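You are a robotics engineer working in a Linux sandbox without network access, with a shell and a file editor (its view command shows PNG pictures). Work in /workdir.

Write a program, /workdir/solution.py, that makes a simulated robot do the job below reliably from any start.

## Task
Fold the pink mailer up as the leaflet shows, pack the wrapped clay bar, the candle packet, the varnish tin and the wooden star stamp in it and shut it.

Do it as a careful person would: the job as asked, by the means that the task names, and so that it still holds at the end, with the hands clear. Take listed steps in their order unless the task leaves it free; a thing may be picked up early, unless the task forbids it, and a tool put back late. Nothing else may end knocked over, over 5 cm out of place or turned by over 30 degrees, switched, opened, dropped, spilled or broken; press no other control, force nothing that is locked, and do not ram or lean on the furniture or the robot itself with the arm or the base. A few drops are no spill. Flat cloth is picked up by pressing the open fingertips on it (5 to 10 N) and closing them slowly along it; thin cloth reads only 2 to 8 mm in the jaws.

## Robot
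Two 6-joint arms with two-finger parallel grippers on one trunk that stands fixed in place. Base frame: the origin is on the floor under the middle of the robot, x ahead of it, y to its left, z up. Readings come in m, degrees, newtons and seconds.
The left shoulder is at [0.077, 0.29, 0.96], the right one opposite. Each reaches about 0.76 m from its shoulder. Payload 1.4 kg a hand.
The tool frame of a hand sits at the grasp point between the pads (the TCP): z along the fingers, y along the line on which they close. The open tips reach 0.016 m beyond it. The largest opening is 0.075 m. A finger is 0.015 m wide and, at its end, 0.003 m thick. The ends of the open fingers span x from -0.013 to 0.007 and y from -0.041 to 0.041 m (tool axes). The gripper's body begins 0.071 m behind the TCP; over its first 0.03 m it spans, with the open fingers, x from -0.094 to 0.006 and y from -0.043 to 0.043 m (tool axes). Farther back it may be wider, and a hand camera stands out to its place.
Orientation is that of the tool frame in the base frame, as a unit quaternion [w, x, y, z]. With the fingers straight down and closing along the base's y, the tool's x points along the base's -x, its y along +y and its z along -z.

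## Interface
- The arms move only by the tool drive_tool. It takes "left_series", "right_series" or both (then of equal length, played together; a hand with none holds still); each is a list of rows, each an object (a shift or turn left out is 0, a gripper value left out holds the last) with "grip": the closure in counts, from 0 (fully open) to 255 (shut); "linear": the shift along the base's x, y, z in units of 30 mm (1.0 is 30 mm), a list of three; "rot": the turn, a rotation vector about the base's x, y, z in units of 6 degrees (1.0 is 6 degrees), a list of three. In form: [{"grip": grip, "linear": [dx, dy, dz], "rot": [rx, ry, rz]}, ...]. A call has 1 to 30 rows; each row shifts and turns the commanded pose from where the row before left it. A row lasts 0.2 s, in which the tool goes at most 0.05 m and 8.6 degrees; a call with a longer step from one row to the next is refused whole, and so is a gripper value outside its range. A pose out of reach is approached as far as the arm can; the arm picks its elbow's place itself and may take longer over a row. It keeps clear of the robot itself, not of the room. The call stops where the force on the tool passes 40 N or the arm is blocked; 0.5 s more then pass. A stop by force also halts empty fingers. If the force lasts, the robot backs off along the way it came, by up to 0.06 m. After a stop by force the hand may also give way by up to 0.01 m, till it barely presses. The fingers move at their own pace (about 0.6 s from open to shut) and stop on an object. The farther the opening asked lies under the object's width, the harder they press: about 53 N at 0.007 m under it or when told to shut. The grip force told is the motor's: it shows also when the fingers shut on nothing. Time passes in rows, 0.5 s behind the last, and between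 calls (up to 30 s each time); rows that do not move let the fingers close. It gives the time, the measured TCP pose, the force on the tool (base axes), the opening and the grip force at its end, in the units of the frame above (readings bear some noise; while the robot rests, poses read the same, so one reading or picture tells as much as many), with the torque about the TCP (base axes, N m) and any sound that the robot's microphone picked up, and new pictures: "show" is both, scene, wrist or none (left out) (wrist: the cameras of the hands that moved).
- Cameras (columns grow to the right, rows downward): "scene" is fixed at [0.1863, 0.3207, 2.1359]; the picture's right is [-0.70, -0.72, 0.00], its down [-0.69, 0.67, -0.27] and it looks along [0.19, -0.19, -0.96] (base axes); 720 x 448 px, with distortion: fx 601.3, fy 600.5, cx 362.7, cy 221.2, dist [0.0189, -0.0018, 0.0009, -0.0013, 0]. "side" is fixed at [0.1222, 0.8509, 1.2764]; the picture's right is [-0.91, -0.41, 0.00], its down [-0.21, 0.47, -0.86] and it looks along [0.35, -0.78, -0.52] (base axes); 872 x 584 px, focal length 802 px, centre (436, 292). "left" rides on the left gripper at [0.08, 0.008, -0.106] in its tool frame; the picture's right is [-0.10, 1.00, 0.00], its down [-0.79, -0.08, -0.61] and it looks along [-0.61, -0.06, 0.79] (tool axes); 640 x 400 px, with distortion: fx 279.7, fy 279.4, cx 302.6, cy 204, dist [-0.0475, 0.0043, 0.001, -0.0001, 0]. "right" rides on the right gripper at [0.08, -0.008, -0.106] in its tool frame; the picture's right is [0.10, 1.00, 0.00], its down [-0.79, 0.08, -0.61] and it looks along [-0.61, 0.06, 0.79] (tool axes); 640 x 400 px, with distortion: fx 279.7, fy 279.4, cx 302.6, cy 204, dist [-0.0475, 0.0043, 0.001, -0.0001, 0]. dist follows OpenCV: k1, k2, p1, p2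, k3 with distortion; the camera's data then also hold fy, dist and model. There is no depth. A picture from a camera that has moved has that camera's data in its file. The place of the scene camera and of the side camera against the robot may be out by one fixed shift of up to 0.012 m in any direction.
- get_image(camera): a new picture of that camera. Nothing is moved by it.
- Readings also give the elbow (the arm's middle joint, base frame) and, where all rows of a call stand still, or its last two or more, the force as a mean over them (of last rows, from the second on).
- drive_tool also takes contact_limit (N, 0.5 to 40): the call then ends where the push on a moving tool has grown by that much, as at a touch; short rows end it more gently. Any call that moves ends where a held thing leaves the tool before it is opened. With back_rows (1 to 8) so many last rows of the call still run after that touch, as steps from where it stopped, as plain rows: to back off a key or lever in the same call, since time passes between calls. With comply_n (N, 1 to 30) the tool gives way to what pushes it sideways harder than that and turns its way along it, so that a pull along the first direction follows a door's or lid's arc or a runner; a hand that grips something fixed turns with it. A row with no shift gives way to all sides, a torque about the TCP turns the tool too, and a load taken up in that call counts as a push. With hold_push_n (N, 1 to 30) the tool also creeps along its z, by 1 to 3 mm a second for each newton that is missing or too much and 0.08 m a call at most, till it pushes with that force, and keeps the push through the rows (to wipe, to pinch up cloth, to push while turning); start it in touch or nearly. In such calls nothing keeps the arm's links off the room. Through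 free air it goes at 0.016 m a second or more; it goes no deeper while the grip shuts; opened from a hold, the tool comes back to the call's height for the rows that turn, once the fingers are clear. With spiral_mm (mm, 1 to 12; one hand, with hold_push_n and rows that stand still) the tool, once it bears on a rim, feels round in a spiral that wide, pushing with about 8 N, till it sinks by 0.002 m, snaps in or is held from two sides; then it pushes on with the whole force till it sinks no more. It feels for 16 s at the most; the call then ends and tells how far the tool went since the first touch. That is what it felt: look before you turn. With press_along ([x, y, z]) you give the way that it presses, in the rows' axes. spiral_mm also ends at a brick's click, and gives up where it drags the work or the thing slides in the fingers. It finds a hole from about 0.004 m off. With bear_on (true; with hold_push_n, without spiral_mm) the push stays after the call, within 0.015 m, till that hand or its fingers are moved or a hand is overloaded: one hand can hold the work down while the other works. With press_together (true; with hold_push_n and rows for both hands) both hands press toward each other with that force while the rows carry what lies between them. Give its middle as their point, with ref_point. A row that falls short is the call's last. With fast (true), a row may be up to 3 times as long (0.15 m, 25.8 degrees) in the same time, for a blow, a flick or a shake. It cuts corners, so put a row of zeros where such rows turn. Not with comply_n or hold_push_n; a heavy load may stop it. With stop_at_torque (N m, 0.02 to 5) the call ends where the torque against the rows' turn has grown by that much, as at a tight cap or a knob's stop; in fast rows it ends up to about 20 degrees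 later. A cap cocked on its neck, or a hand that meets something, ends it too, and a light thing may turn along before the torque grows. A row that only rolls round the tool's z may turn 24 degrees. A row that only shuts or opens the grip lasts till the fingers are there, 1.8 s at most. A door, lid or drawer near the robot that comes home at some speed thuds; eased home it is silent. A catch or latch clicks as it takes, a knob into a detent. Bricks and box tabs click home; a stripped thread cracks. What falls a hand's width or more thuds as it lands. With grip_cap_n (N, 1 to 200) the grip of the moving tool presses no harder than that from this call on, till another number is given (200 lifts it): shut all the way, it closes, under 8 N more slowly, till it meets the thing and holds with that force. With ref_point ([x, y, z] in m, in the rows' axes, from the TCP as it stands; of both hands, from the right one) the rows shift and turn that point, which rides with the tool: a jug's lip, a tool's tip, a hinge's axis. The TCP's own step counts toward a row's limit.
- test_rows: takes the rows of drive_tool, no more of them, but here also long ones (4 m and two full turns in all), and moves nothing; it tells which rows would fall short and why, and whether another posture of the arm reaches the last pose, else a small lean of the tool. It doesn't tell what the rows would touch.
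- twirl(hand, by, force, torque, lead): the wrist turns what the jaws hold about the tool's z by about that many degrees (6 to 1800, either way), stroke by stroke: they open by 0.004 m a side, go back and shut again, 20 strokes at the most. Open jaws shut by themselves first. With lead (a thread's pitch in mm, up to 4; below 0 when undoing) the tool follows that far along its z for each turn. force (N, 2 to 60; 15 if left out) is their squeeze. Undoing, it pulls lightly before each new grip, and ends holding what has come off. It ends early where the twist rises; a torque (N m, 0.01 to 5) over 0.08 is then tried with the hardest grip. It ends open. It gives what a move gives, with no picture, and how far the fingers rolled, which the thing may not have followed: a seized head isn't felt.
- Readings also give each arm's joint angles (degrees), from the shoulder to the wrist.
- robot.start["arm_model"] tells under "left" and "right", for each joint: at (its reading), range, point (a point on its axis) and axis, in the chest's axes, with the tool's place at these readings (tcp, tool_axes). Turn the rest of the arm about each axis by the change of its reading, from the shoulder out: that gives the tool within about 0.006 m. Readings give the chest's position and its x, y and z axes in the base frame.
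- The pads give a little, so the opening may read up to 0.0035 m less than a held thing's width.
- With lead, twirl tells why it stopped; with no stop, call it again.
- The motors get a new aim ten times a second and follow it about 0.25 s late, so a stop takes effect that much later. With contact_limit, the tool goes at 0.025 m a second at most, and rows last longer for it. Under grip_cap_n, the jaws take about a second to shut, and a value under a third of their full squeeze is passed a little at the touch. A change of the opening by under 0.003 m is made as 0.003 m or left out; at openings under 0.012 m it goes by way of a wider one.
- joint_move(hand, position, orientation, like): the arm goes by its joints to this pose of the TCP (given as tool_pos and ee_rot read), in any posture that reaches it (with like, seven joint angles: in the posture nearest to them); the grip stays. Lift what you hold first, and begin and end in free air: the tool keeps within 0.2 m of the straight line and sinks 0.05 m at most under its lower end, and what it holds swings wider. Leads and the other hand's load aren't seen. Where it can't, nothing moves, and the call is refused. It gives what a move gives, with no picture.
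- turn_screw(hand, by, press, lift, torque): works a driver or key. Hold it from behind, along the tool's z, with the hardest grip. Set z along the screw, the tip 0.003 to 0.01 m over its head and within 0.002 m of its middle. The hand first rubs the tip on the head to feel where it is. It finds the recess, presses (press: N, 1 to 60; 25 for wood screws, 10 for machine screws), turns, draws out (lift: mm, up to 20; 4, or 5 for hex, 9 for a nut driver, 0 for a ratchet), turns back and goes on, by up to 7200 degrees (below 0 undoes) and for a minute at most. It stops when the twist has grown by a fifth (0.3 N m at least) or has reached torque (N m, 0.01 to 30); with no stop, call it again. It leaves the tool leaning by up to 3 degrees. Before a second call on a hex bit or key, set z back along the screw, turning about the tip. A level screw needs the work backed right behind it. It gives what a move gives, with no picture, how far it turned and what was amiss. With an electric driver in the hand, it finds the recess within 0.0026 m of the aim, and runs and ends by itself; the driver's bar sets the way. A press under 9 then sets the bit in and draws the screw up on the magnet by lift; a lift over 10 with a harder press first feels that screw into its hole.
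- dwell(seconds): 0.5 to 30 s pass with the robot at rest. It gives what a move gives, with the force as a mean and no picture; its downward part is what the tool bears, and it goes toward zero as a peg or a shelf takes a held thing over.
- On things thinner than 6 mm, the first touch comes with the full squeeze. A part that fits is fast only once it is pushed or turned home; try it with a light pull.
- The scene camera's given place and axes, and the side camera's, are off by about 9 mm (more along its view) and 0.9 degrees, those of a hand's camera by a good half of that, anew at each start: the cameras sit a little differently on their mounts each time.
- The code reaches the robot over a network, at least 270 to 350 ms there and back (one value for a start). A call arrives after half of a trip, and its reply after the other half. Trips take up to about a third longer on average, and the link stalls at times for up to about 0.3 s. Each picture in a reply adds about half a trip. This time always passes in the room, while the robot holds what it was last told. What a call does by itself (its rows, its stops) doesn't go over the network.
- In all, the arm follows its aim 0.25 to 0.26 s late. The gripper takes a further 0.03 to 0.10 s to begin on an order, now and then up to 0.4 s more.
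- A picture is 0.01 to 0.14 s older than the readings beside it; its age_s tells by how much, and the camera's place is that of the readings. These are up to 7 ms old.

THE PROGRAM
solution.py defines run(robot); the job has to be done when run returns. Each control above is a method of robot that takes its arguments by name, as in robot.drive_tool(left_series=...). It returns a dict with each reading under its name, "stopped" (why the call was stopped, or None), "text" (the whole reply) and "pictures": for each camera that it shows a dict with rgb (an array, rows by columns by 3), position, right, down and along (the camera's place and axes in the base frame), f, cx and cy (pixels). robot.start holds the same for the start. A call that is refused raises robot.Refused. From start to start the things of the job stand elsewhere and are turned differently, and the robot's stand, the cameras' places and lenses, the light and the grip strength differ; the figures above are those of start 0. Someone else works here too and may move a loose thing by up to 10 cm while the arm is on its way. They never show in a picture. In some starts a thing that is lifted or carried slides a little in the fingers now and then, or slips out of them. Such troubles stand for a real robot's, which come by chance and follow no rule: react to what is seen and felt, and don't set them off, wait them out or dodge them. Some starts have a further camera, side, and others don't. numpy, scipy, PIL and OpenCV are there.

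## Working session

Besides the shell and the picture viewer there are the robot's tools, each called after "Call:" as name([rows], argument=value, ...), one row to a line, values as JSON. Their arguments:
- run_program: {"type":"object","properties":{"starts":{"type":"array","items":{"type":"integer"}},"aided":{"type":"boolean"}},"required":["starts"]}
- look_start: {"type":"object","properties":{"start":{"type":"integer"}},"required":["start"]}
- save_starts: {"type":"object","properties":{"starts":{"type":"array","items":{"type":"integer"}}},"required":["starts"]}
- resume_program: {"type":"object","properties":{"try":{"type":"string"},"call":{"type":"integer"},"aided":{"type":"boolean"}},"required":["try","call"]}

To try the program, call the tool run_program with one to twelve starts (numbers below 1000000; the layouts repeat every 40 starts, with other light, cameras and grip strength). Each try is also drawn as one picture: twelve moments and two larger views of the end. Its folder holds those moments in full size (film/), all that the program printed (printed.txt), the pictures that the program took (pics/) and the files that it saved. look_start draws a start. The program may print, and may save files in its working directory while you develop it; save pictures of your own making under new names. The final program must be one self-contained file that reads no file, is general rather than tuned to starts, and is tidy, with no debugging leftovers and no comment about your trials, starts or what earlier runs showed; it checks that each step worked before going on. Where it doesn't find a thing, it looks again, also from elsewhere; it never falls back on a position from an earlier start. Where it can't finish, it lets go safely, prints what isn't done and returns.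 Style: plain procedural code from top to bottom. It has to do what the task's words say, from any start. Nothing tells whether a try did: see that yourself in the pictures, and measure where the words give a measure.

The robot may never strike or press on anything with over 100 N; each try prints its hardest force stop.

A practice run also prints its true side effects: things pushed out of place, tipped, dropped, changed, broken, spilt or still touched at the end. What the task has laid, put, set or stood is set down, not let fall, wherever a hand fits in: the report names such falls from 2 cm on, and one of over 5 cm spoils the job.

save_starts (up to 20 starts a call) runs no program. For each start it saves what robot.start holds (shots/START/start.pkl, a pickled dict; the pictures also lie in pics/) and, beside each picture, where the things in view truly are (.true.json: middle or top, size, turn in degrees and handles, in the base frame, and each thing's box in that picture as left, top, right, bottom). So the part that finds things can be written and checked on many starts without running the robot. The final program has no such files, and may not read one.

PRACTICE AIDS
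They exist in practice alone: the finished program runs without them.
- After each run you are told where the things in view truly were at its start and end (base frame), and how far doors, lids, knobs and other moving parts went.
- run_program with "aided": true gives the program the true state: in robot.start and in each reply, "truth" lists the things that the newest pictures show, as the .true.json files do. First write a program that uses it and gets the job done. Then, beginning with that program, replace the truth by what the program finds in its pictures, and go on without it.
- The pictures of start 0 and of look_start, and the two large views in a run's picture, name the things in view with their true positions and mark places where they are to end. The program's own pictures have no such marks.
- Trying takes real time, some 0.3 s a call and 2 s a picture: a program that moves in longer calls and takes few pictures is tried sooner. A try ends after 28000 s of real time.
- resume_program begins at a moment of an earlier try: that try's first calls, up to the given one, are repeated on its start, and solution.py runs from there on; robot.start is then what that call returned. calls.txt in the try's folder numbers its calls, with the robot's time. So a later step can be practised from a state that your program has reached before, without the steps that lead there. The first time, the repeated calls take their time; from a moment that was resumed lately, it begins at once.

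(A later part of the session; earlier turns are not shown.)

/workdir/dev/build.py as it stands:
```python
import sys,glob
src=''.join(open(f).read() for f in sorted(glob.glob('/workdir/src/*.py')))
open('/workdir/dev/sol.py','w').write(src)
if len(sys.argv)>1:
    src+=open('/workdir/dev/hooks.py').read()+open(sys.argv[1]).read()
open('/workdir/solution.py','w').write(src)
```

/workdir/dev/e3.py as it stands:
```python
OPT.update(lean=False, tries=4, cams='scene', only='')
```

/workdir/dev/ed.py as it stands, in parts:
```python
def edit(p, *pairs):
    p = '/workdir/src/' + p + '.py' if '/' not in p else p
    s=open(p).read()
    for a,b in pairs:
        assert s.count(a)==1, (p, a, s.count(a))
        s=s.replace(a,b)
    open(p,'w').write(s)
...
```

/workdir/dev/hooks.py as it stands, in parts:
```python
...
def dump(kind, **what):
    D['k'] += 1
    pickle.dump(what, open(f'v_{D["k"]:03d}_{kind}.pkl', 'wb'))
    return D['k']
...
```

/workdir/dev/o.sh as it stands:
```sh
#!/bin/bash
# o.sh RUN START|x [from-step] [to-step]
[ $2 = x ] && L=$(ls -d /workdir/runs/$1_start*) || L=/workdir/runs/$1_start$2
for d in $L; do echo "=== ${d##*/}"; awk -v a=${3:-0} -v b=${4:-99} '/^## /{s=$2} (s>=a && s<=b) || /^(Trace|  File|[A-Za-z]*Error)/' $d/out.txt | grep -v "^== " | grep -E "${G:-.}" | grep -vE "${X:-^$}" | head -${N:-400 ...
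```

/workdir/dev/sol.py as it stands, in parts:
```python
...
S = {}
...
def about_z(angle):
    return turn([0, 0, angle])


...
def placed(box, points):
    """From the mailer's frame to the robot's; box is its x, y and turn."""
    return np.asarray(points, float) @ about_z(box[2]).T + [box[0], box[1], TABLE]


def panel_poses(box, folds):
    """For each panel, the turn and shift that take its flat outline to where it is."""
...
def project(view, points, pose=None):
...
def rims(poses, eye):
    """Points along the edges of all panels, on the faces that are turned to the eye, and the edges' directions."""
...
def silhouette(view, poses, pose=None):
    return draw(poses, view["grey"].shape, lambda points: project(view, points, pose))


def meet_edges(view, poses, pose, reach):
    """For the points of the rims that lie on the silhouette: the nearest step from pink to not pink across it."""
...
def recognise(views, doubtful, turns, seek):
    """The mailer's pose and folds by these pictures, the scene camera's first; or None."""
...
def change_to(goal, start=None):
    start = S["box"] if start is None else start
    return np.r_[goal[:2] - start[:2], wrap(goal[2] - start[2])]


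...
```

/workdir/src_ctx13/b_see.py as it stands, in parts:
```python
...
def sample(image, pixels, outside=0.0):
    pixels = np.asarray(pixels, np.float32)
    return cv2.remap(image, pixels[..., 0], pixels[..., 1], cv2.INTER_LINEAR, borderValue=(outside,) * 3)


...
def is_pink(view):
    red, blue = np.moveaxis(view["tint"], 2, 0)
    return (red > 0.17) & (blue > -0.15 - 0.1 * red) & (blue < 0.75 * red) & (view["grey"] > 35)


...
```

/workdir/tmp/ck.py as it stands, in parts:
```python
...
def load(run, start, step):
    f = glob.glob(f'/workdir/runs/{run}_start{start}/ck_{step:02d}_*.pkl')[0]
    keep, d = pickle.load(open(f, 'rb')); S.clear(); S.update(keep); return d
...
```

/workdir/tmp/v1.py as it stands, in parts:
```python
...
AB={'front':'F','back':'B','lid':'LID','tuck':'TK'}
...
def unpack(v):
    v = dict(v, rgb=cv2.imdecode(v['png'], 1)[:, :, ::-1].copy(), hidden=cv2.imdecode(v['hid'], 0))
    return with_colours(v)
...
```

```bash
cd /workdir; cat src/b_see.py; cat tmp/v1.py; cat tmp/ck.py
```

```text
# ---------------------------------------------------------------- cameras

def view_of(name, picture):
    """A picture with its lens, and the best known place and axes of its camera."""
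    view = dict(name=name, rgb=picture["rgb"], lens=np.array(picture.get("dist", [0.0] * 5)),
                focus=np.array([picture["f"], picture.get("fy", picture["f"])]),
                centre=np.array([picture["cx"], picture["cy"]]))
    if name in HANDS:
        view["q"] = read_joints(name)
        view["pose"] = camera_pose(S[name], view["q"])
    else:
        view["pose"] = S["scene"] or (
            np.array(picture["position"]) * 1000, square_up(np.c_[picture["right"], picture["down"], picture["along"]]))
    view["hidden"] = hidden_by_arms(view)
    return with_colours(view)


def with_colours(view):
    smooth = cv2.GaussianBlur(view["rgb"].astype(np.float32), (0, 0), 0.7) + 3
    smooth *= table_colour(view, smooth) ** -1 * 128
    red, green, blue = np.moveaxis(smooth, 2, 0)
    view.update(pink=red - green, grey=smooth.mean(2), tint=np.log(np.dstack([red, blue]) / green[..., None]))
    clear = (view["grey"] > 60) & (view["tint"][..., 0] < 0.13) & (view["hidden"] == 0)
    view["pinkness"] = is_pink(view).astype(np.float32) - clear     # 0 on what may hide the mailer
    return view


def hidden_by_arms(view):
    mask = np.zeros(view["rgb"].shape[:2], np.uint8)
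    for hand in HANDS:
        for *centre, radius in balls(S[hand], read_joints(hand), S["reply"][hand + "_width"] * 1000) if hand != view["name"] else []:
            ahead = (centre - view["pose"][0]) @ view["pose"][1]
            if ahead[2] > max(40, 0.5 * np.hypot(*ahead[:2])):
                cv2.circle(mask, project(view, centre).astype(int).tolist(), int((radius + 12) * view["focus"][0] / ahead[2]), 1, -1)
    return mask


def table_colour(view, rgb):
    """The usual colour of the bare table in a picture; all colours are taken relative to it."""
    spots = np.mgrid[300:640:8, -520:520:8, TABLE:TABLE + 1].reshape(3, -1).T
    pixels = project(view, spots)[None]
    colours = sample(rgb, pixels)[0][sample(view["hidden"], pixels, 1)[0] == 0]
    colours = colours[(colours.min(1) > 45) & (colours[:, 0] < 1.3 * colours[:, 1])]
    return np.median(colours, 0) if len(colours) > 30 else np.full(3, 128, np.float32)


def look(name):
    return view_of(name, call("get_image", camera=name)["pictures"][name])


def project(view, points, pose=None):
    place, axes = pose or view["pose"]
    c = (np.asarray(points, float) - place) @ axes
    depth = np.maximum(c[..., 2], 1.0)
    x, y = c[..., 0] / depth, c[..., 1] / depth
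    k1, k2, p1, p2 = view["lens"][:4]
    r = np.minimum(x * x + y * y, 4.0)
    k = 1 + k1 * r + k2 * r * r
    return np.stack([x * k + 2 * p1 * x * y + p2 * (r + 2 * x * x),
                     y * k + p1 * (r + 2 * y * y) + 2 * p2 * x * y], -1) * view["focus"] + view["centre"]


def sample(image, pixels, outside=0.0):
    pixels = np.asarray(pixels, np.float32)
    return cv2.remap(image, pixels[..., 0], pixels[..., 1], cv2.INTER_LINEAR, borderValue=(outside,) * 3)


def fit(errors, x, rounds=3, soft=1.0, plain=0):
    """Least squares that ignores outliers, except among the last `plain` errors; gives x and its covariance."""
    x = np.array(x, float)
    for _ in range(rounds):
        now = errors(x)
        slopes = np.array([errors(x + 0.01 * e) - now for e in np.eye(len(x))]).T / 0.01
        step = np.zeros(len(x))
        for widen in (4, 2, 1, 1):
            weight = 1 / np.sqrt(1 + ((now + slopes @ step) / soft / widen) ** 2)
            weight[len(now) - plain:] = 1
            weighted = slopes * weight[:, None]
            normal = weighted.T @ weighted + 1e-9 * np.eye(len(x))
            step = -np.linalg.solve(normal, weighted.T @ (now * weight))
        x += step
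    return x, np.linalg.inv(normal)


# ---------------------------------------------------------------- the mailer in a picture

def along_edges(corners, gap=4.0):
    """Points along the longer sides of a polygon, and the side's direction at each."""
    points, ways = [], []
    for a, b in zip(corners, np.roll(corners, -1, 0)):
        length = np.linalg.norm(b - a)
        if length >= 7:
            count, way = max(1, int((length - 3) / gap)), (b - a) / length
            points += [a + way * (1.5 + (i + 0.5) * (length - 3) / count) for i in range(count)]
            ways += [way] * count
    return flat(points), flat(ways)


RIMS = {name: along_edges(panel[3]) for name, panel in PANELS.items()}


def rims(poses, eye):
    """Points along the edges of all panels, on the faces that are turned to the eye, and the edges' directions."""
    points, ways = [], []
    for name, (rim, way) in RIMS.items():
        axes, shift = poses[name]
        face = np.clip(8 * axes[:, 2] @ unit(eye - shift - axes @ rim[0]), -1, 1) * CARD / 2
        points.append((rim + face * UP) @ axes.T + shift)
        ways.append(way @ axes.T)
    return np.vstack(points), np.vstack(ways)


def draw(poses, shape, to_pixels):
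    """The mailer's silhouette."""
    mask = np.zeros(shape, np.uint8)
    for name, panel in PANELS.items():
        corners = to_pixels(flat(panel[3]) @ poses[name][0].T + poses[name][1]).clip(-4000, 4000)
        cv2.fillPoly(mask, [np.round(corners * 8).astype(np.int32)], 1, shift=3)
    return mask


def silhouette(view, poses, pose=None):
    return draw(poses, view["grey"].shape, lambda points: project(view, points, pose))


def meet_edges(view, poses, pose, reach):
    """For the points of the rims that lie on the silhouette: the nearest step from pink to not pink across it."""
    points, ways = rims(poses, pose[0])
    pixels = project(view, points, pose)
    way = project(view, points + ways, pose) - pixels
    across = np.c_[way[:, 1], -way[:, 0]] / (np.linalg.norm(way, axis=1)[:, None] + 1e-9)
    ahead = (points - pose[0]) @ pose[1]
    slack = 1.5 + 1.5 * view["focus"][0] / np.maximum(ahead[:, 2], 50)
    cover = sample(silhouette(view, poses, pose), pixels + np.array([-1, 1])[:, None, None] * slack[:, None] * across).astype(int)
    index = np.nonzero((cover[0] != cover[1]) & (np.hypot(ahead[:, 0], ahead[:, 1]) < 1.6 * ahead[:, 2]))[0]
    if len(index) == 0:
        return index, pixels[index], across[index]
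    pixels, across = pixels[index], (across * (cover[0] - cover[1])[:, None])[index]
    offsets = np.arange(-reach - 4, reach + 4.01, 0.5)
    line = pixels[:, None] + offsets[None, :, None] * across[:, None]
    pink, grey = sample(view["pink"], line), sample(view["grey"], line)
    drop = pink[:, 6:-10] - pink[:, 10:-6]
    clean = (pink[:, 2:-14] > 18) & (pink[:, 14:-2] < 0.45 * pink[:, 2:-14]) & (grey[:, 16:] > 0.42 * grey[:, :-16])
    offsets = offsets[8:-8]
    score = np.where(clean, drop, 0) * (1 - 0.3 * np.abs(offsets) / reach)
    best, rows = np.clip(score.argmax(1), 1, len(offsets) - 2), np.arange(len(index))
    a, b, c = drop[rows, best - 1], drop[rows, best], drop[rows, best + 1]
    found = pixels + (offsets[best] + 0.5 * np.clip(0.5 * (a - c) / np.minimum(a - 2 * b + c, -1e-3), -1, 1))[:, None] * across
    good = (score[rows, best] > 7) & ((found > 4) & (found < np.array(view["pink"].shape[::-1]) - 5)).all(1)
    good &= sample(view["hidden"], found[None])[0] == 0
    return index[good], found[good], across[good]


def misses(view, points, met, pose=None):
    index, found, across = met
    return ((project(view, points[index], pose) - found) * across).sum(1)


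def fit_camera(view, box, reaches, spread):
    """Turn and shift a camera till the flat blank fits its picture; gives the pose and the edges met, or None."""
    poses, (place, axes), x = panel_poses(box, {}), view["pose"], np.zeros(6)
    points = rims(poses, place)[0]
    for reach in reaches:
        met = meet_edges(view, poses, (place + x[3:], turn(x[:3]) @ axes), reach)
        if len(met[0]) < 30:
            return None

        def errors(x):
            return np.r_[misses(view, points, met, (place + x[3:], turn(x[:3]) @ axes)), x / spread * reach / 2]
        x = fit(errors, x, 1, max(0.4, reach / 6), 6)[0]
    close = np.abs(errors(x)[:-6]) < 1
    if close.sum() < max(60, 0.7 * len(close)):
        return None
    return (place + x[3:], turn(x[:3]) @ axes), tuple(part[close] for part in met)


SLACK = {"lid": 4.0, "tuck": 5.0, "left wall": 4.0, "right wall": 4.0}      # how far a crease may be from where it is thought to be


def pixel_size(view, box):
    return np.linalg.norm(placed(box, [0, 0, 30]) - view["pose"][0]) / view["focus"][0]


def fit_mailer(views, box, folds, reaches=(20, 13, 8, 5, 3.5), doubtful=()):
    """Move the mailer and its bent creases till its outline fits the pictures; gives both, or None."""
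    guess = np.r_[box, list(folds.values())]
    x, spread = guess, np.r_[40, 40, 20, [SLACK.get(name, 3.0) * (2 if name in doubtful else 1) for name in folds]]
    sizes = [pixel_size(view, box) for view in views]
    for reach in reaches:
        poses = panel_poses(x[:3], dict(zip(folds, x[3:])))
        met = [meet_edges(view, poses, view["pose"], max(2, round(reach / size))) for view, size in zip(views, sizes)]
        if sum(len(edges[0]) for edges in met) < 40:
            return None

        def errors(x):
            poses = panel_poses(x[:3], dict(zip(folds, x[3:])))
            return np.concatenate([misses(view, rims(poses, view["pose"][0])[0], edges) * size / (0.8 + 0.25 * size)
                                   for view, edges, size in zip(views, met, sizes)] + [4 * (x - guess) / spread])
        x = fit(errors, x, 1, max(0.8, reach / 6), len(x))[0]
    return (x[:3], dict(zip(folds, x[3:]))) if (np.abs(errors(x)[:-len(x)]) < 2).mean() > 0.6 else None


def from_above(view, image, gap, height, outside=0.0):
    """The table as a map: rows run along x and columns along y."""
    xs, ys = np.arange(-50, 1000, gap), np.arange(-800, 800, gap)
    grid = np.stack(np.meshgrid(xs, ys, [TABLE + height], indexing="ij"), -1)[:, :, 0]
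    return sample(image.astype(np.float32), project(view, grid), outside), xs, ys


def is_pink(view):
    red, blue = np.moveaxis(view["tint"], 2, 0)
    return (red > 0.17) & (blue > -0.15 - 0.1 * red) & (blue < 0.75 * red) & (view["grey"] > 35)


def is_table(view):
    return (np.abs(view["tint"]).max(2) < 0.085) & (view["grey"] > 70) & (view["grey"] < 175)


def search_mailer(view, folds, near, turns, gap=6.0):
    """The pose in which the mailer best covers what is pink, among those turned so far from a given one."""
    chart, xs, ys = from_above(view, view["pinkness"], gap, 0)
    half, eye, best = int(330 / gap), view["pose"][0], (-np.inf, None)
    chart = cv2.copyMakeBorder(chart, half, half, half, half, cv2.BORDER_CONSTANT)

    def shadow(points):
        cast = eye + (points - eye) * (eye[2] - TABLE) / np.maximum(eye[2] - points[:, 2:], 20)
        return (cast[:, :2] - near[:2])[:, ::-1] / gap + half
    for angle in near[2] + np.array(turns):
        shape = draw(panel_poses([*near[:2], angle], folds), (2 * half + 1,) * 2, shadow).astype(np.float32)
        match = cv2.matchTemplate(chart, shape - 0.3 * cv2.dilate(shape, np.ones((7, 7))), cv2.TM_CCORR)
        i, j = np.unravel_index(match.argmax(), match.shape)
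        best = max(best, (match[i, j], (xs[i], ys[j], wrap(angle))))
    return np.array(best[1], float)


def disagreement(views, box, folds):
    """The area of table that the mailer would cover in this state, less the pink that it would."""
    poses = panel_poses(box, folds)
    return -np.mean([view["pinkness"][silhouette(view, poses) > 0].sum() * pixel_size(view, box) ** 2 for view in views])


def side_parts(side):
    return [side + " wall", side + " top", side + " inner"]


ROLLED = [(90, 90, 90), (50, 45, 65), (48, 40, 20), (44, 0, 0)]       # a side wall that is locked, or has sprung back


def try_creases(views, box, folds, names):
    """Try these creases at all their angles, and keep what fits clearly better than what is expected."""
    sides = [side for side in HANDS if side + " inner" in names]
    trials = [[{name: angle} for angle in range(-66 if name == "lid" else -6, 130, 6)] for name in names if name.split()[0] not in sides]
    folds = {**dict.fromkeys(names, 0.0), **folds}
    for states in trials + [[dict(zip(side_parts(side), angles)) for angles in ROLLED] for side in sides]:
        best = min([{}, *states], key=lambda state: disagreement(views, box, {**folds, **state})
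                   + 3 * max([abs(angle - folds[name]) for name, angle in state.items()], default=0))
        folds = {**folds, **best}
    return folds
import sys, os; sys.path.insert(0,'/workdir/tmp')
from ck import *
import time
AB={'front':'F','back':'B','lid':'LID','tuck':'TK'}
for s_ in HANDS: AB.update({f'{s_} front ear':s_[0].upper()+'FE',f'{s_} back ear':s_[0].upper()+'BE',f'{s_} wall':s_[0].upper()+'O',f'{s_} top':s_[0].upper()+'T',f'{s_} inner':s_[0].upper()+'I',f'{s_} wing':s_[0].upper()+'W'})
def unpack(v):
    v = dict(v, rgb=cv2.imdecode(v['png'], 1)[:, :, ::-1].copy(), hidden=cv2.imdecode(v['hid'], 0))
    return with_colours(v)
def dumps(pattern, steps):
    for f in sorted(glob.glob(f'/workdir/runs/{pattern}/v_*_inspect.pkl')):
        d = pickle.load(open(f, 'rb'))
        if d['step'] in steps: d['run'] = f.split('/')[-2]; d['name'] = f.split('/')[-2][4:] + ' ' + f.split('_')[-2]; yield d
def show(d, seen, names=None):
    if not seen: print(d['name'], d['step'], 'NONE'); return
    e = change_to(seen[0], d['truth'][0]); e[:2] = e[:2] @ about_z(seen[0][2])[:2, :2]
    print(d['name'], d['step'], e, ' '.join(f"{AB[n]}={seen[1][n]:.0f}/{d['truth'][1].get(n, np.nan):.0f}" for n in names or d['doubtful'] if n in seen[1]))
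if __name__ == '__main__':
    for d in dumps('083_*', [6]):
        if set(d['doubtful']) != {'back', 'lid', 'front'}: continue
        S.update(box=d['box'], folds=dict(front=78.0, back=70.0, lid=-26.0, tuck=0.0))
        show(d, recognise([unpack(v) for v in d['views']], d['doubtful'], range(-30, 35, 5)))
    for d in dumps('083_*', [16, 17]):
        f = dict(d['folds']); f.update({n: 90.0 for n in f if n not in ('lid', 'tuck', 'left wing', 'right wing')})
        S.update(box=d['box'], folds=f)
        show(d, recognise([unpack(v) for v in d['views']], d['doubtful'], range(-30, 35, 5)), ['lid', 'tuck', 'left wing', 'right wing'])
import sys, pickle, glob
sys.path.insert(0, '/workdir/dev')
from sol import *
import sol
np.set_printoptions(precision=1, suppress=True, linewidth=200)
def load(run, start, step):
    f = glob.glob(f'/workdir/runs/{run}_start{start}/ck_{step:02d}_*.pkl')[0]
    keep, d = pickle.load(open(f, 'rb')); S.clear(); S.update(keep); return d
def gap(hand, way, names=None):
    q, room = joints_for(S[hand], way['tip'], way['axes'])
    b = balls(S[hand], q, way['width'] if way['width'] is not None else 0)
    poses = panel_poses(S['box'], S['folds'])
    out = {}
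    for n in names or PANELS:
        pts = SPECKLES[n] @ poses[n][0].T + poses[n][1]
        d = cdist(b[:, :3], pts).min(1) - b[:, 3]
        out[n] = (round(d.min()), int(d.argmin()))
    return round(room), out
```

```bash
cd /workdir; export OMP_NUM_THREADS=1 OPENBLAS_NUM_THREADS=1; cat > tmp/v2.py <<'E'
import sys; sys.path.insert(0,'/workdir/tmp')
from v1 import *
def overlay(d, seen, out):
    ims=[]
    for v in d['views']:
        v = unpack(v); im = cv2.resize(v['rgb'][:, :, ::-1].copy(), None, fx=2, fy=2)
        for (box, folds), col in ((seen, (0,255,0)),):
            poses = panel_poses(box, folds)
            idx, found, across = meet_edges(v, poses, v['pose'], 5)
            pts = project(v, rims(poses, v['pose'][0])[0])
            cs = cv2.findContours(cv2.resize(silhouette(v, poses), None, fx=2, fy=2, interpolation=0), cv2.RETR_LIST, cv2.CHAIN_APPROX_NONE)[0]
            cv2.drawContours(im, cs, -1, col, 1)
            for p in found: cv2.circle(im, (p*2).astype(int).tolist(), 2, (255,0,0), -1)
        c = (project(v, placed(seen[0], [0, 30, 40]))*2).astype(int); r = 200 if v['name']=='scene' else 330
        im = cv2.copyMakeBorder(im, 400,400,400,400, cv2.BORDER_CONSTANT)[c[1]+400-r:c[1]+400+r, c[0]+400-r:c[0]+400+r]
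        ims.append(cv2.resize(im, (660, 660)))
    cv2.imwrite(out, np.hstack(ims))
if __name__ == '__main__':
    d = pickle.load(open(sys.argv[1], 'rb')); print(d['box'], d['folds'], d['seen'], d['truth'])
    overlay(d, d['seen'], 'tmp/a.png')
E
python3 tmp/v2.py runs/093_start105/v_020_inspect.pkl
```

```text
[431.3  10.5 -90.8] {'back': 90.0, 'lid': np.float64(-26.324345136465034), 'front': 90.0, 'tuck': 0.0, 'right front ear': 90.0, 'right back ear': 90.0, 'right wall': 90.0, 'left front ear': 90.0, 'left back ear': 90.0, 'left wall': 90.0, 'right top': 90.0, 'right inner': 90.0, 'left top': 90.0, 'left inner': 90.0} (array([443.2,  10.3, -90.8]), {'back': np.float64(90.905088522703), 'lid': np.float64(-30.107865486930272), 'front': np.float64(81.2670785988859), 'tuck': np.float64(-4.972501151269889), 'right front ear': np.float64(87.69847531632682), 'right back ear': np.float64(87.50359651281678), 'right wall': np.float64(89.0675591940001), 'left front ear': np.float64(90.0), 'left back ear': np.float64(89.97832601063035), 'left wall': np.float64(87.67193448623713), 'right top': np.float64(89.93111043818202), 'right inner': np.float64(90.0), 'left top': np.float64(90.0367676487497), 'left inner': np.float64(90.0)}) (array([432.1,  10.9, -90.7]), {'front': 89.3, 'back': 89.1, 'lid': -32.8, 'tuck': 0.8, 'left front ear': 89.5, 'left back ear': 89.5, 'left wall': 89.5, 'left top': 88.8, 'left inner': 90.5, 'left wing': 0.1})
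```

View /workdir/tmp/a.png

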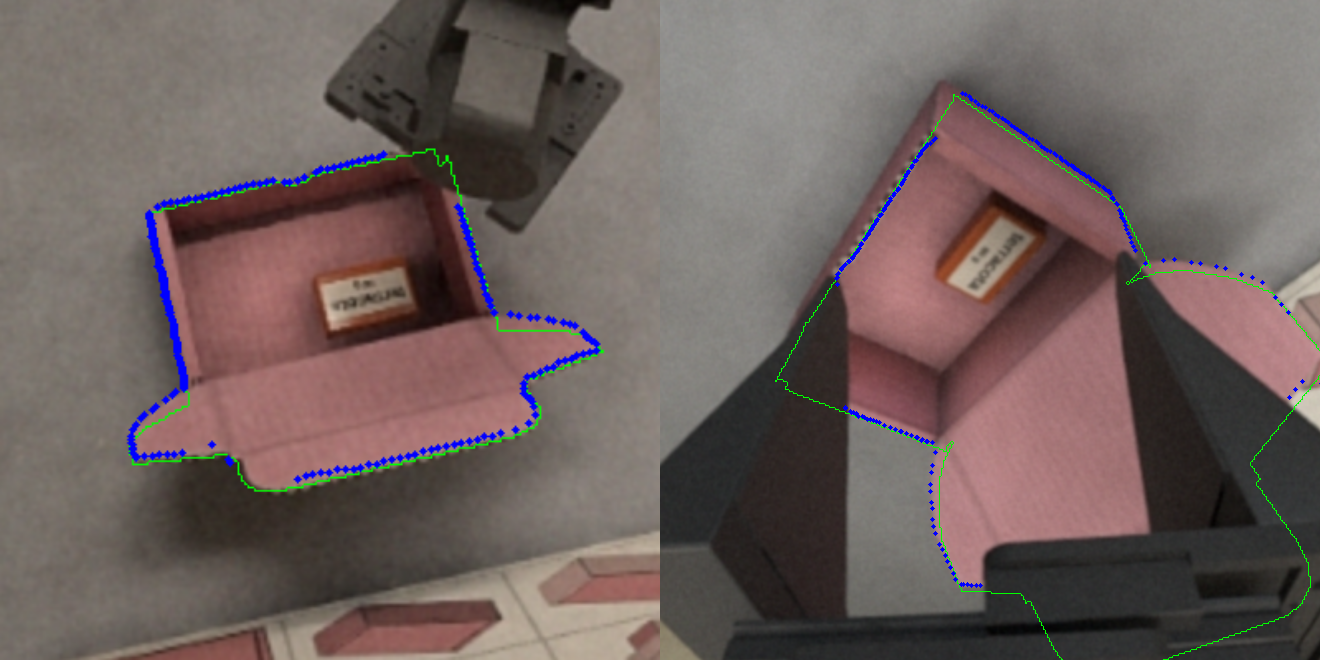

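```bash
cd /workdir; grep -h "inspect v" runs/093_*/out.txt runs/089_*/out.txt runs/088_*/out.txt | sed -E 's/.*err\[ *([-0-9.]+) +([-0-9.]+) +([-0-9.]+) *\].*/\1 \2 \3/' | grep -v inspect | python3 -c "
import sys, numpy as np
e=np.array([[float(x) for x in l.split()] for l in sys.stdin]); print(len(e)); d=np.hypot(e[:,0],e[:,1]); print(np.percentile(d,[50,90,95,99,100]), np.percentile(abs(e[:,2]),[50,90,95,99,100]))"
for f in runs/093_*/out.txt runs/089_*/out.txt runs/088_*/out.txt; do awk -v f=${f:5:13} '/^## /{s=$2} /inspect v/{print f, s, $0}' $f; done | python3 -c "
import sys,re
for l in sys.stdin:
    m=re.search(r'err\[ *([-0-9.]+) +([-0-9.]+) +([-0-9.]+) *\]',l)
    if not m or (float(m[1])**2+float(m[2])**2)**.5>4.5 or abs(float(m[3]))>2: print(re.sub(' +',' ',l.split('||')[0])[:130])"
```

```text
688
[ 1.60156098  3.8078646   6.27909775 12.17362061 20.22003956] [0.3   0.8   0.965 1.326 2.5  ]
093_start100/ 5 [189] inspect v14 err[-3.5 3.3 0.6] 
093_start100/ 9 [426] inspect v24 err[-4.6 0.2 0.5] F+6 
093_start103/ 8 [270] inspect v11 NONE 
093_start103/ 8 [274] inspect v12 err[12.2 -1.3 -0.1] B-41 LO-6 LFE+18 F+12 
093_start103/ 10 [415] inspect v19 err[ 8.2 -3.4 1.1] LT+20 LI-19 F-6 
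093_start103/ 10 [426] inspect v20 err[7.5 1.4 0. ] LT+20 
093_start103/ 11 [462] inspect v22 err[ 9. -2.6 0.4] F-7 
093_start104/ 7 [241] inspect v10 err[ 5.9 0.3 -1.5] 
093_start105/ 6 [200] inspect v8 err[ 3.5 15. 0.6] B+14 LID-13 F-12 
093_start105/ 12 [430] inspect v20 err[11.1 -0.6 -0.1] F-8 TK-6 
093_start108/ 10 [462] inspect v22 err[ 6.7 1.3 -0.5] 
093_start108/ 11 [468] inspect v23 err[ 6.6 1.5 -0.4] 
093_start108/ 12 [492] inspect v25 err[6.8 1.4 0.2] 
093_start108/ 13 [515] inspect v27 err[ 5.4 -1.4 0.1] 
093_start108/ 14 [540] inspect v29 err[ 5.3 -2. 0.5] 
093_start110/ 7 [269] inspect v13 err[5.5 0.6 0.2] 
093_start110/ 10 [428] inspect v21 err[ 6.3 1.2 -1. ] 
093_start110/ 11 [435] inspect v22 err[ 7.9 2. -0.3] 
093_start110/ 12 [460] inspect v24 err[ 7.7 1.4 -0.1] 
093_start111/ 6 [240] inspect v12 err[ 0.7 -9.2 -0.5] B+9 LID-10 F-7 
093_start111/ 7 [265] inspect v13 err[ 4.6 2. -0.7] 
093_start112/ 6 [198] inspect v8 err[-1.4 10.8 0.9] B+11 LID-11 F-9 
093_start113/ 6 [245] inspect v11 err[ 0.5 -10.8 -1.2] B+10 LID-9 F-8 
089_start49/o 6 [257] inspect v13 err[ 0.4 11. 0.6] B+12 LID-13 F-9 
089_start49/o 7 [282] inspect v14 err[ 6. -0.6 -0.4] 
089_start52/o 5 [142] inspect v9 err[-4.3 1.5 0. ] 
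089_start57/o 7 [261] inspect v12 err[ 6.7 1. -0.8] 
089_start58/o 10 [405] inspect v19 err[14.4 -1. -0.3] TK-6 
089_start64/o 6 [211] inspect v9 err[ 1.2 17.8 0.8] B+16 LID-16 F-14 
089_start64/o 9 [356] inspect v16 err[ 7.4 -2.4 2.5] RO+6 
089_start67/o 6 [205] inspect v8 err[ 0.8 10. 0.2] B+9 LID-8 F-9 
089_start69/o 10 [434] inspect v21 err[12.1 -1.2 -0.1] TK-6 
089_start72/o 7 [232] inspect v10 err[ 7. 0.2 -0.6] B+7 
089_start72/o 8 [268] inspect v12 NONE 
089_start72/o 8 [272] inspect v13 NONE 
089_start72/o 8 [277] inspect v14 err[ 0.9 20.2 -0.9] LFE-7 F+19 RO+6 
089_start72/o 8 [289] inspect v15 err[0.4 7.1 0.9] B-14 LFE-6 F+19 
089_start72/o 8 [301] inspect v16 err[0.6 7. 1.3] B-16 F+19 
089_start78/o 6 [228] inspect v12 err[ -1.3 -12.4 -0.3] B+11 LID-11 F-9 
089_start78/o 9 [382] inspect v20 err[-6. -4.1 0.6] F+8 LO-7 LI-45 LBE+10 
089_start78/o 9 [450] inspect v24 err[-3.5 -2.9 0.8] LI-46 LBE+10 
088_start1/ou 6 [229] inspect v11 err[-0.4 -8.8 -0.8] B+8 LID-7 F-6 
088_start1/ou 7 [241] inspect v12 err[-0.9 -6.5 -0.6] RBE+20 RT-6 RW+10 
088_start1/ou 7 [266] inspect v13 err[5.8 1.5 0.6] LT+46 RBE+20 RT-6 
088_start16/o 7 [255] inspect v12 err[ 7.2 -1.3 -0.4] 
088_start16/o 9 [375] inspect v18 err[ 5.3 -2.3 2.1] LBE+9 
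088_start16/o 10 [464] inspect v23 err[ 4.9 -1.9 2.3] RW+8 
088_start16/o 17 [726] inspect v37 err[ 2. -4.1 -0.6] LID-13 
088_start16/o 17 [735] inspect v38 err[7.6 4.7 0.2] B+7 LID-12 TK+9 
088_start16/o 17 [745] inspect v39 err[7.7 4.5 0.2] B+6 LID-14 TK+10 
088_start16/o 17 [755] inspect v40 err[7.7 4.5 0.1] B+6 LID-14 TK+10 
088_start21/o 17 [688] inspect v35 err[ 4.1 -2.7 0.6] 
088_start3/ou 6 [211] inspect v9 err[ 0.9 -14.8 -0.9] B+12 LID-10 F-13 
088_start3/ou 7 [223] inspect v10 err[-0.1 4.5 -0.2] F-9 RFE+8 
088_start3/ou 9 [383] inspect v18 err[-5.1 -1.1 -0.4] TK-6 LBE+13 LT-28 LI+11 
088_start3/ou 9 [522] inspect v26 err[-5.3 -1.6 0.3] B-6 LBE+13 LT-34 LI+10 LW-7 
```

```bash
cd /workdir; export OMP_NUM_THREADS=1 OPENBLAS_NUM_THREADS=1; cat > tmp/bench.py <<'E'
import sys; sys.path.insert(0,'/workdir/tmp')
from v1 import *
def cases(part):
    fs = sorted(glob.glob('/workdir/runs/089_*/v_*_inspect.pkl') + glob.glob('/workdir/runs/093_*/v_*_inspect.pkl'))
    k = 0
    for i, f in enumerate(fs):
        d = pickle.load(open(f, 'rb'))
        if not d['truth'] or d['step'] < 6: continue
        e = change_to(d['seen'][0], d['truth'][0]) if d['seen'] else np.ones(3) * 99
        if np.hypot(*e[:2]) > 3.5 or i % 3 == 0:
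            k += 1
            if k % 2 == part: d['name'] = f.split('/')[-2] + ' ' + f.split('_')[-2]; d['file'] = f; yield d
def bench(part, tag):
    out = {}
    for d in cases(part):
        S.update(box=d['box'], folds=d['folds'], items=d['items'])
        seen = sol.recognise([unpack(v) for v in d['views']], d['doubtful'], range(-30, 35, 5), not (d['step'] == 9 and tuple(d['doubtful']) == ('back', 'lid')))
        if seen:
            e = change_to(seen[0], d['truth'][0]); e[:2] = e[:2] @ about_z(seen[0][2])[:2, :2]
            out[d['name']] = (d['step'], e, {n: seen[1][n] - d['truth'][1][n] for n in d['doubtful'] if n in d['truth'][1]})
        else: out[d['name']] = (d['step'], np.full(3, 50.), {})
    pickle.dump(out, open(f'/workdir/tmp/bench_{tag}_{part}.pkl', 'wb'))
def report(tag, lim=5):
    out = {}
    for p in (0, 1): out.update(pickle.load(open(f'/workdir/tmp/bench_{tag}_{p}.pkl', 'rb')))
    e = np.array([v[1] for v in out.values()]); d = np.hypot(e[:, 0], e[:, 1])
    print(tag, len(e), 'dist', np.percentile(d, [50, 75, 90, 95]), '>4:', (d > 4).sum(), '>6:', (d > 6).sum(), 'none', (d > 60).sum(), 'yaw', np.percentile(abs(e[:, 2]), [50, 90]), 'mean', np.median(e, 0))
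    for n, (s, e, f) in sorted(out.items()):
        if np.hypot(*e[:2]) > lim: print('  ', n, s, e, {AB[k]: round(v) for k, v in f.items() if abs(v) > 6})
if __name__ == '__main__':
    if sys.argv[1] == 'r': report(sys.argv[2], float(sys.argv[3]))
    else: bench(int(sys.argv[1]), sys.argv[2])
E
cat > tmp/b.sh <<'E'
export OMP_NUM_THREADS=1 OPENBLAS_NUM_THREADS=1
cd /workdir; python3 dev/build.py dev/e3.py >/dev/null; python3 tmp/bench.py 0 $1 & python3 tmp/bench.py 1 $1; wait; python3 tmp/bench.py r $1 ${2:-99}
E
time bash tmp/b.sh base; python3 tmp/v2.py runs/093_start110/v_022_inspect.pkl >/dev/null; cp tmp/a.png tmp/a1.png; python3 tmp/v2.py runs/093_start105/v_008_inspect.pkl >/dev/null; python3 -c "
import cv2, numpy as np; cv2.imwrite('tmp/a.png', cv2.resize(np.vstack([cv2.imread('tmp/a1.png'), cv2.imread('tmp/a.png')]), None, fx=.85, fy=.85))"
```

```text
base 161 dist [ 2.   4.3  9.2 12.3] >4: 45 >6: 32 none 4 yaw [0.4 1. ] mean [-0.2  0.2  0. ]
real	0m48.046s
user	1m32.553s
sys	0m0.880s
```

View /workdir/tmp/a.png

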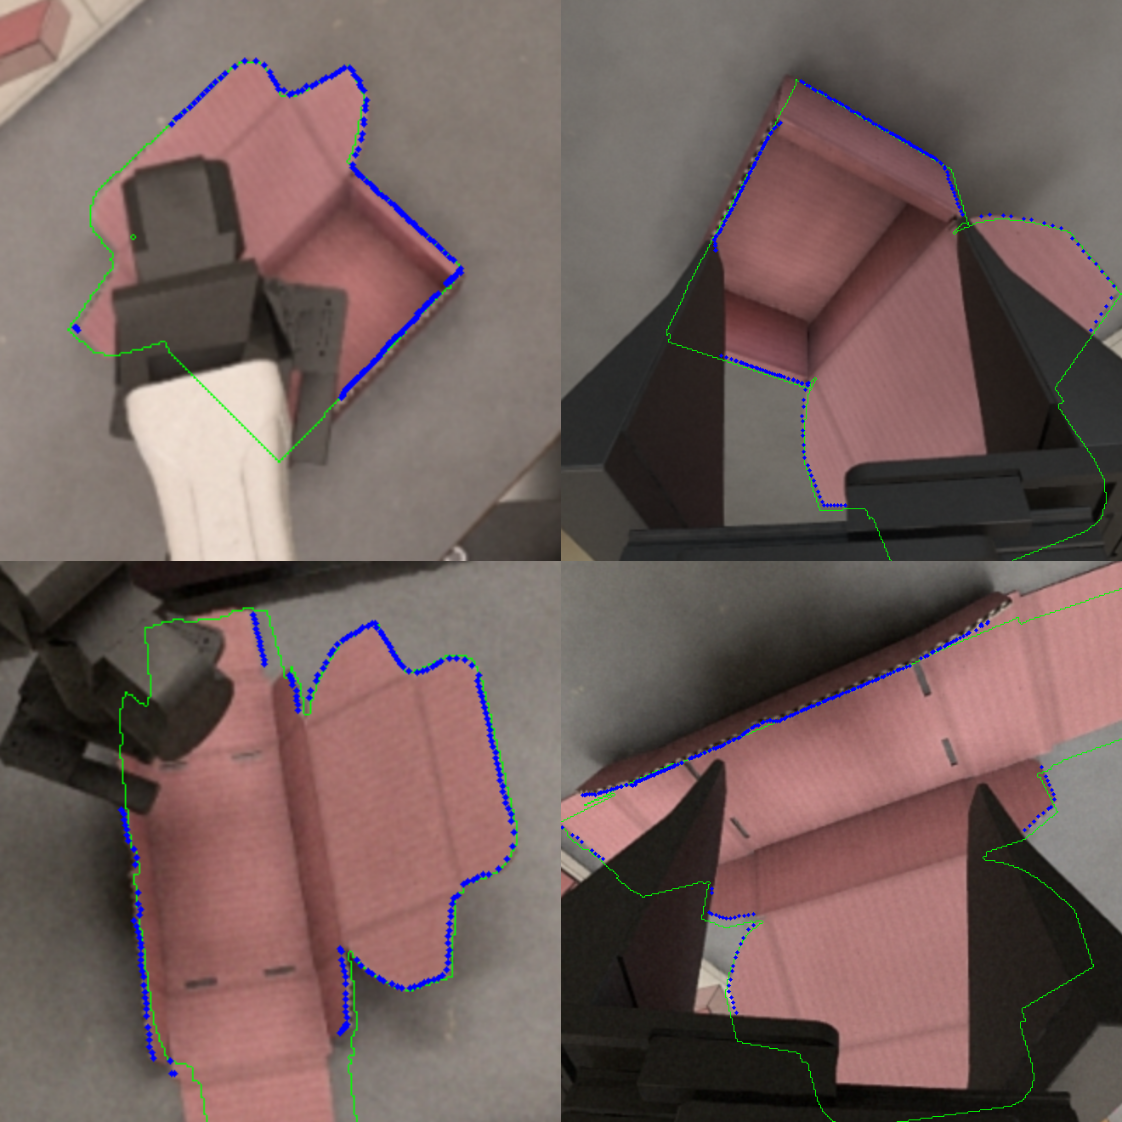

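```bash
cd /workdir; cp -r src src_ctx14; python3 - <<'E'
import sys; sys.path.insert(0,'/workdir/dev'); from ed import *
edit('b_see', ('''    return view


def hidden_by_arms''', '''    view["near pink"] = cv2.dilate(is_pink(view).astype(np.uint8), np.ones((3, 3)))
    return view


def hidden_by_arms'''),
('''    offsets = offsets[8:-8]
''', '''    for beyond in (4, 6.5):     # the card's cut edge is grey too
        clean &= sample(view["near pink"], line[:, 8:-8] + beyond * across[:, None]) == 0
    offsets = offsets[8:-8]
'''))
E
bash tmp/b.sh A; sed -i 's/(pink\[:, 2:-14\] > 18)/(pink[:, 2:-14] > 11)/; s/score\[rows, best\] > 7/score[rows, best] > 4.5/' src/b_see.py; bash tmp/b.sh B 4
```

```text
A 161 dist [1.5 2.3 3.7 5.4] >4: 13 >6: 8 none 3 yaw [0.4 0.8] mean [-0.1 -0.2  0.1]
B 161 dist [1.5 2.4 3.1 5.5] >4: 12 >6: 8 none 3 yaw [0.4 0.8] mean [-0.1 -0.4  0.1]
   089_start72 012 8 [50. 50. 50.] {}
   089_start72 013 8 [50. 50. 50.] {}
   089_start72 014 8 [50. 50. 50.] {}
   089_start72 015 8 [-1.4  7.1  0.8] {'B': -14}
   089_start72 016 8 [-1.2  7.2  1.2] {'B': -15}
   089_start78 020 9 [ 3.9 -6.1  0.6] {'F': 8, 'LO': -7, 'LI': -44}
   089_start78 022 9 [ 2.4 -3.3  0.8] {'LI': -47}
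   093_start100 024 9 [-0.3 -4.5  0.4] {}
   093_start103 011 8 [ 4.1 28.8  1. ] {'B': -47}
   093_start103 012 8 [ 1.6 13.6 -0.2] {'B': -42}
   093_start104 010 7 [-0.3  5.4 -1.4] {}
   093_start111 039 17 [ 3.2  2.7 -0.8] {'LID': -7}
```

```bash
cd /workdir; W=220 dev/o.sh 093 103 7 8 | head -30; python3 tmp/v2.py runs/093_start104/v_010_inspect.pkl | cut -c1-600
```

```text
=== 093_start103
## 7 fold_ears right
[202] unmoved 2459 [-0.9 -5.8 0 ]
[204] pinch front wall |r [50 -59 24] e[0 0 -1] F[-1 0 -1] w2.0 | 
[214] unmoved 4467 [-4.9 -6.6 0 ]
[216] pinch front wall |l [-51 -61 24] e[-1 -2 -1] F[0 1 -3] w2.0 | 
[224] inspect v9 err[3.4 -0.6 0.2] || [420.8 0.3 -90.6] F=81 B=65
[228] ear |r [54 -53 29] e[-4 -11 0] F[-1 -1 -2] w0.0 | dM[1 3 0] F=81 B=65 RFE=172
[234] ear |r [59 60 35] e[1 5 2] F[-4 5 -6] w0.0 | dM[2 4 0] F=81 B=45 LID=-28 RFE=92 RBE=153
[242] raised |r [91 -2 93] e[-2 -2 1] F[-3 1 0] w0.0 |l [-53 -59 21] e[-3 -1 -4] F[0 -1 -10] w2.0 | dM[5 -5 -1] F=80 B=52 RFE=92 RBE=87 RO=87 RT=6 RI=5
[247] inspect v10 err[-2.5 0.3 0 ] || [428.9 3.2 -89.6] F=80 B=52 RFE=92
## 8 fold_ears left
[255] unmoved 10025 [21.7 0.5 0 ]
[257] pinch front wall |r [49 -58 27] e[-1 1 2] F[0 0 -3] w0.0 | 
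Setback: the jaws have missed the front wall
 at fold_ears:1853>hold_at_station:1794>hold_by_front:1762>pinch:1497
[258] setback |l [-467 -163 242] e[1 0 2] F[1 -1 6] w38.1 |r [49 -58 27] e[-1 1 2] F[0 0 -3] w0.0 | dM[0 -19 -1] t36 F=74 B=56 RFE=92 RBE=82 RO=42
[270] inspect v11 NONE || [444.9 4 -88.6] F=74 B=56 RFE=92 RO=42
[274] inspect v12 err[12.2 -1.3 -0.1] B-41 LO-6 LFE+18 F+12 || [444.9 4 -88.6] F=74 B=56 RFE=92 RO=42
[277] unmoved 3132 [-15.1 1.2 0 ]
[279] pinch front wall |r [50 -59 26] e[0 0 1] F[0 0 0] w2.0 | 
[287] inspect v13 err[4 1.2 -0.7] B-48 RBE+8 LO-7 LFE+18 || [416.7 -7.7 -91.6] F=82 B=57 RFE=92 RBE=82 RO=41
[291] ear |l [-56 -52 31] e[2 -10 1] F[2 -2 -3] w0.0 | dM[-1 4 -1] F=82 LFE=168 RFE=92 RBE=82 RO=41
[297] ear |l [-59 61 35] e[-1 5 2] F[4 5 -6] w0.0 | dM[-1 5 -1] F=82 B=44 LFE=90 LBE=154 RFE=92 RO=41
[302] nudge |l [-79 61 28] e[-3 -4 -2] F[3 -2 -1] w0.0 | dM[-2 5 -1] F=82 B=92 LFE=90 LBE=83 RFE=92 RBE=88 RO=40
[309] raised |l [-92 -1 95] e[2 -1 3] F[3 1 -2] w0.0 |r [53 -60 15] e[7 -7 -10] F[1 -1 -8] w2.0 | dM[4 0 -2] F=81 LFE=91 LBE=91 LO=90 LT=7 LI=5 RFE=92 RBE=82 RO=40
[314] inspect v14 err[-1.2 -0.4 0.6] RBE+8 || [420.8 -2.7 -90.6] F=81 B=67 LFE=90 RFE=92 RBE=82 RO=40
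[403.2   2.2 -89.3] {'back': 67.0, 'lid': -27.0, 'front': 80, 'tuck': 0.0} (array([406.3,   3.6, -91. ]), {'back': np.float64(66.89489706278333), 'lid': np.float64(-28.309815819508074), 'front': np.float64(78.966240466672), 'tuck': np.float64(-1.3664912443805601)}) (array([400.4,   3.3, -89.5]), {'front': 79.9, 'back': 63.1, 'left front ear': -2.9, 'left back ear': -1.3, 'left wall': 0.1, 'left top': 0.7, 'left inner': 0.5, 'right front ear': -2.9, 'right wall': 0.3, 'right top': -0.0})
```

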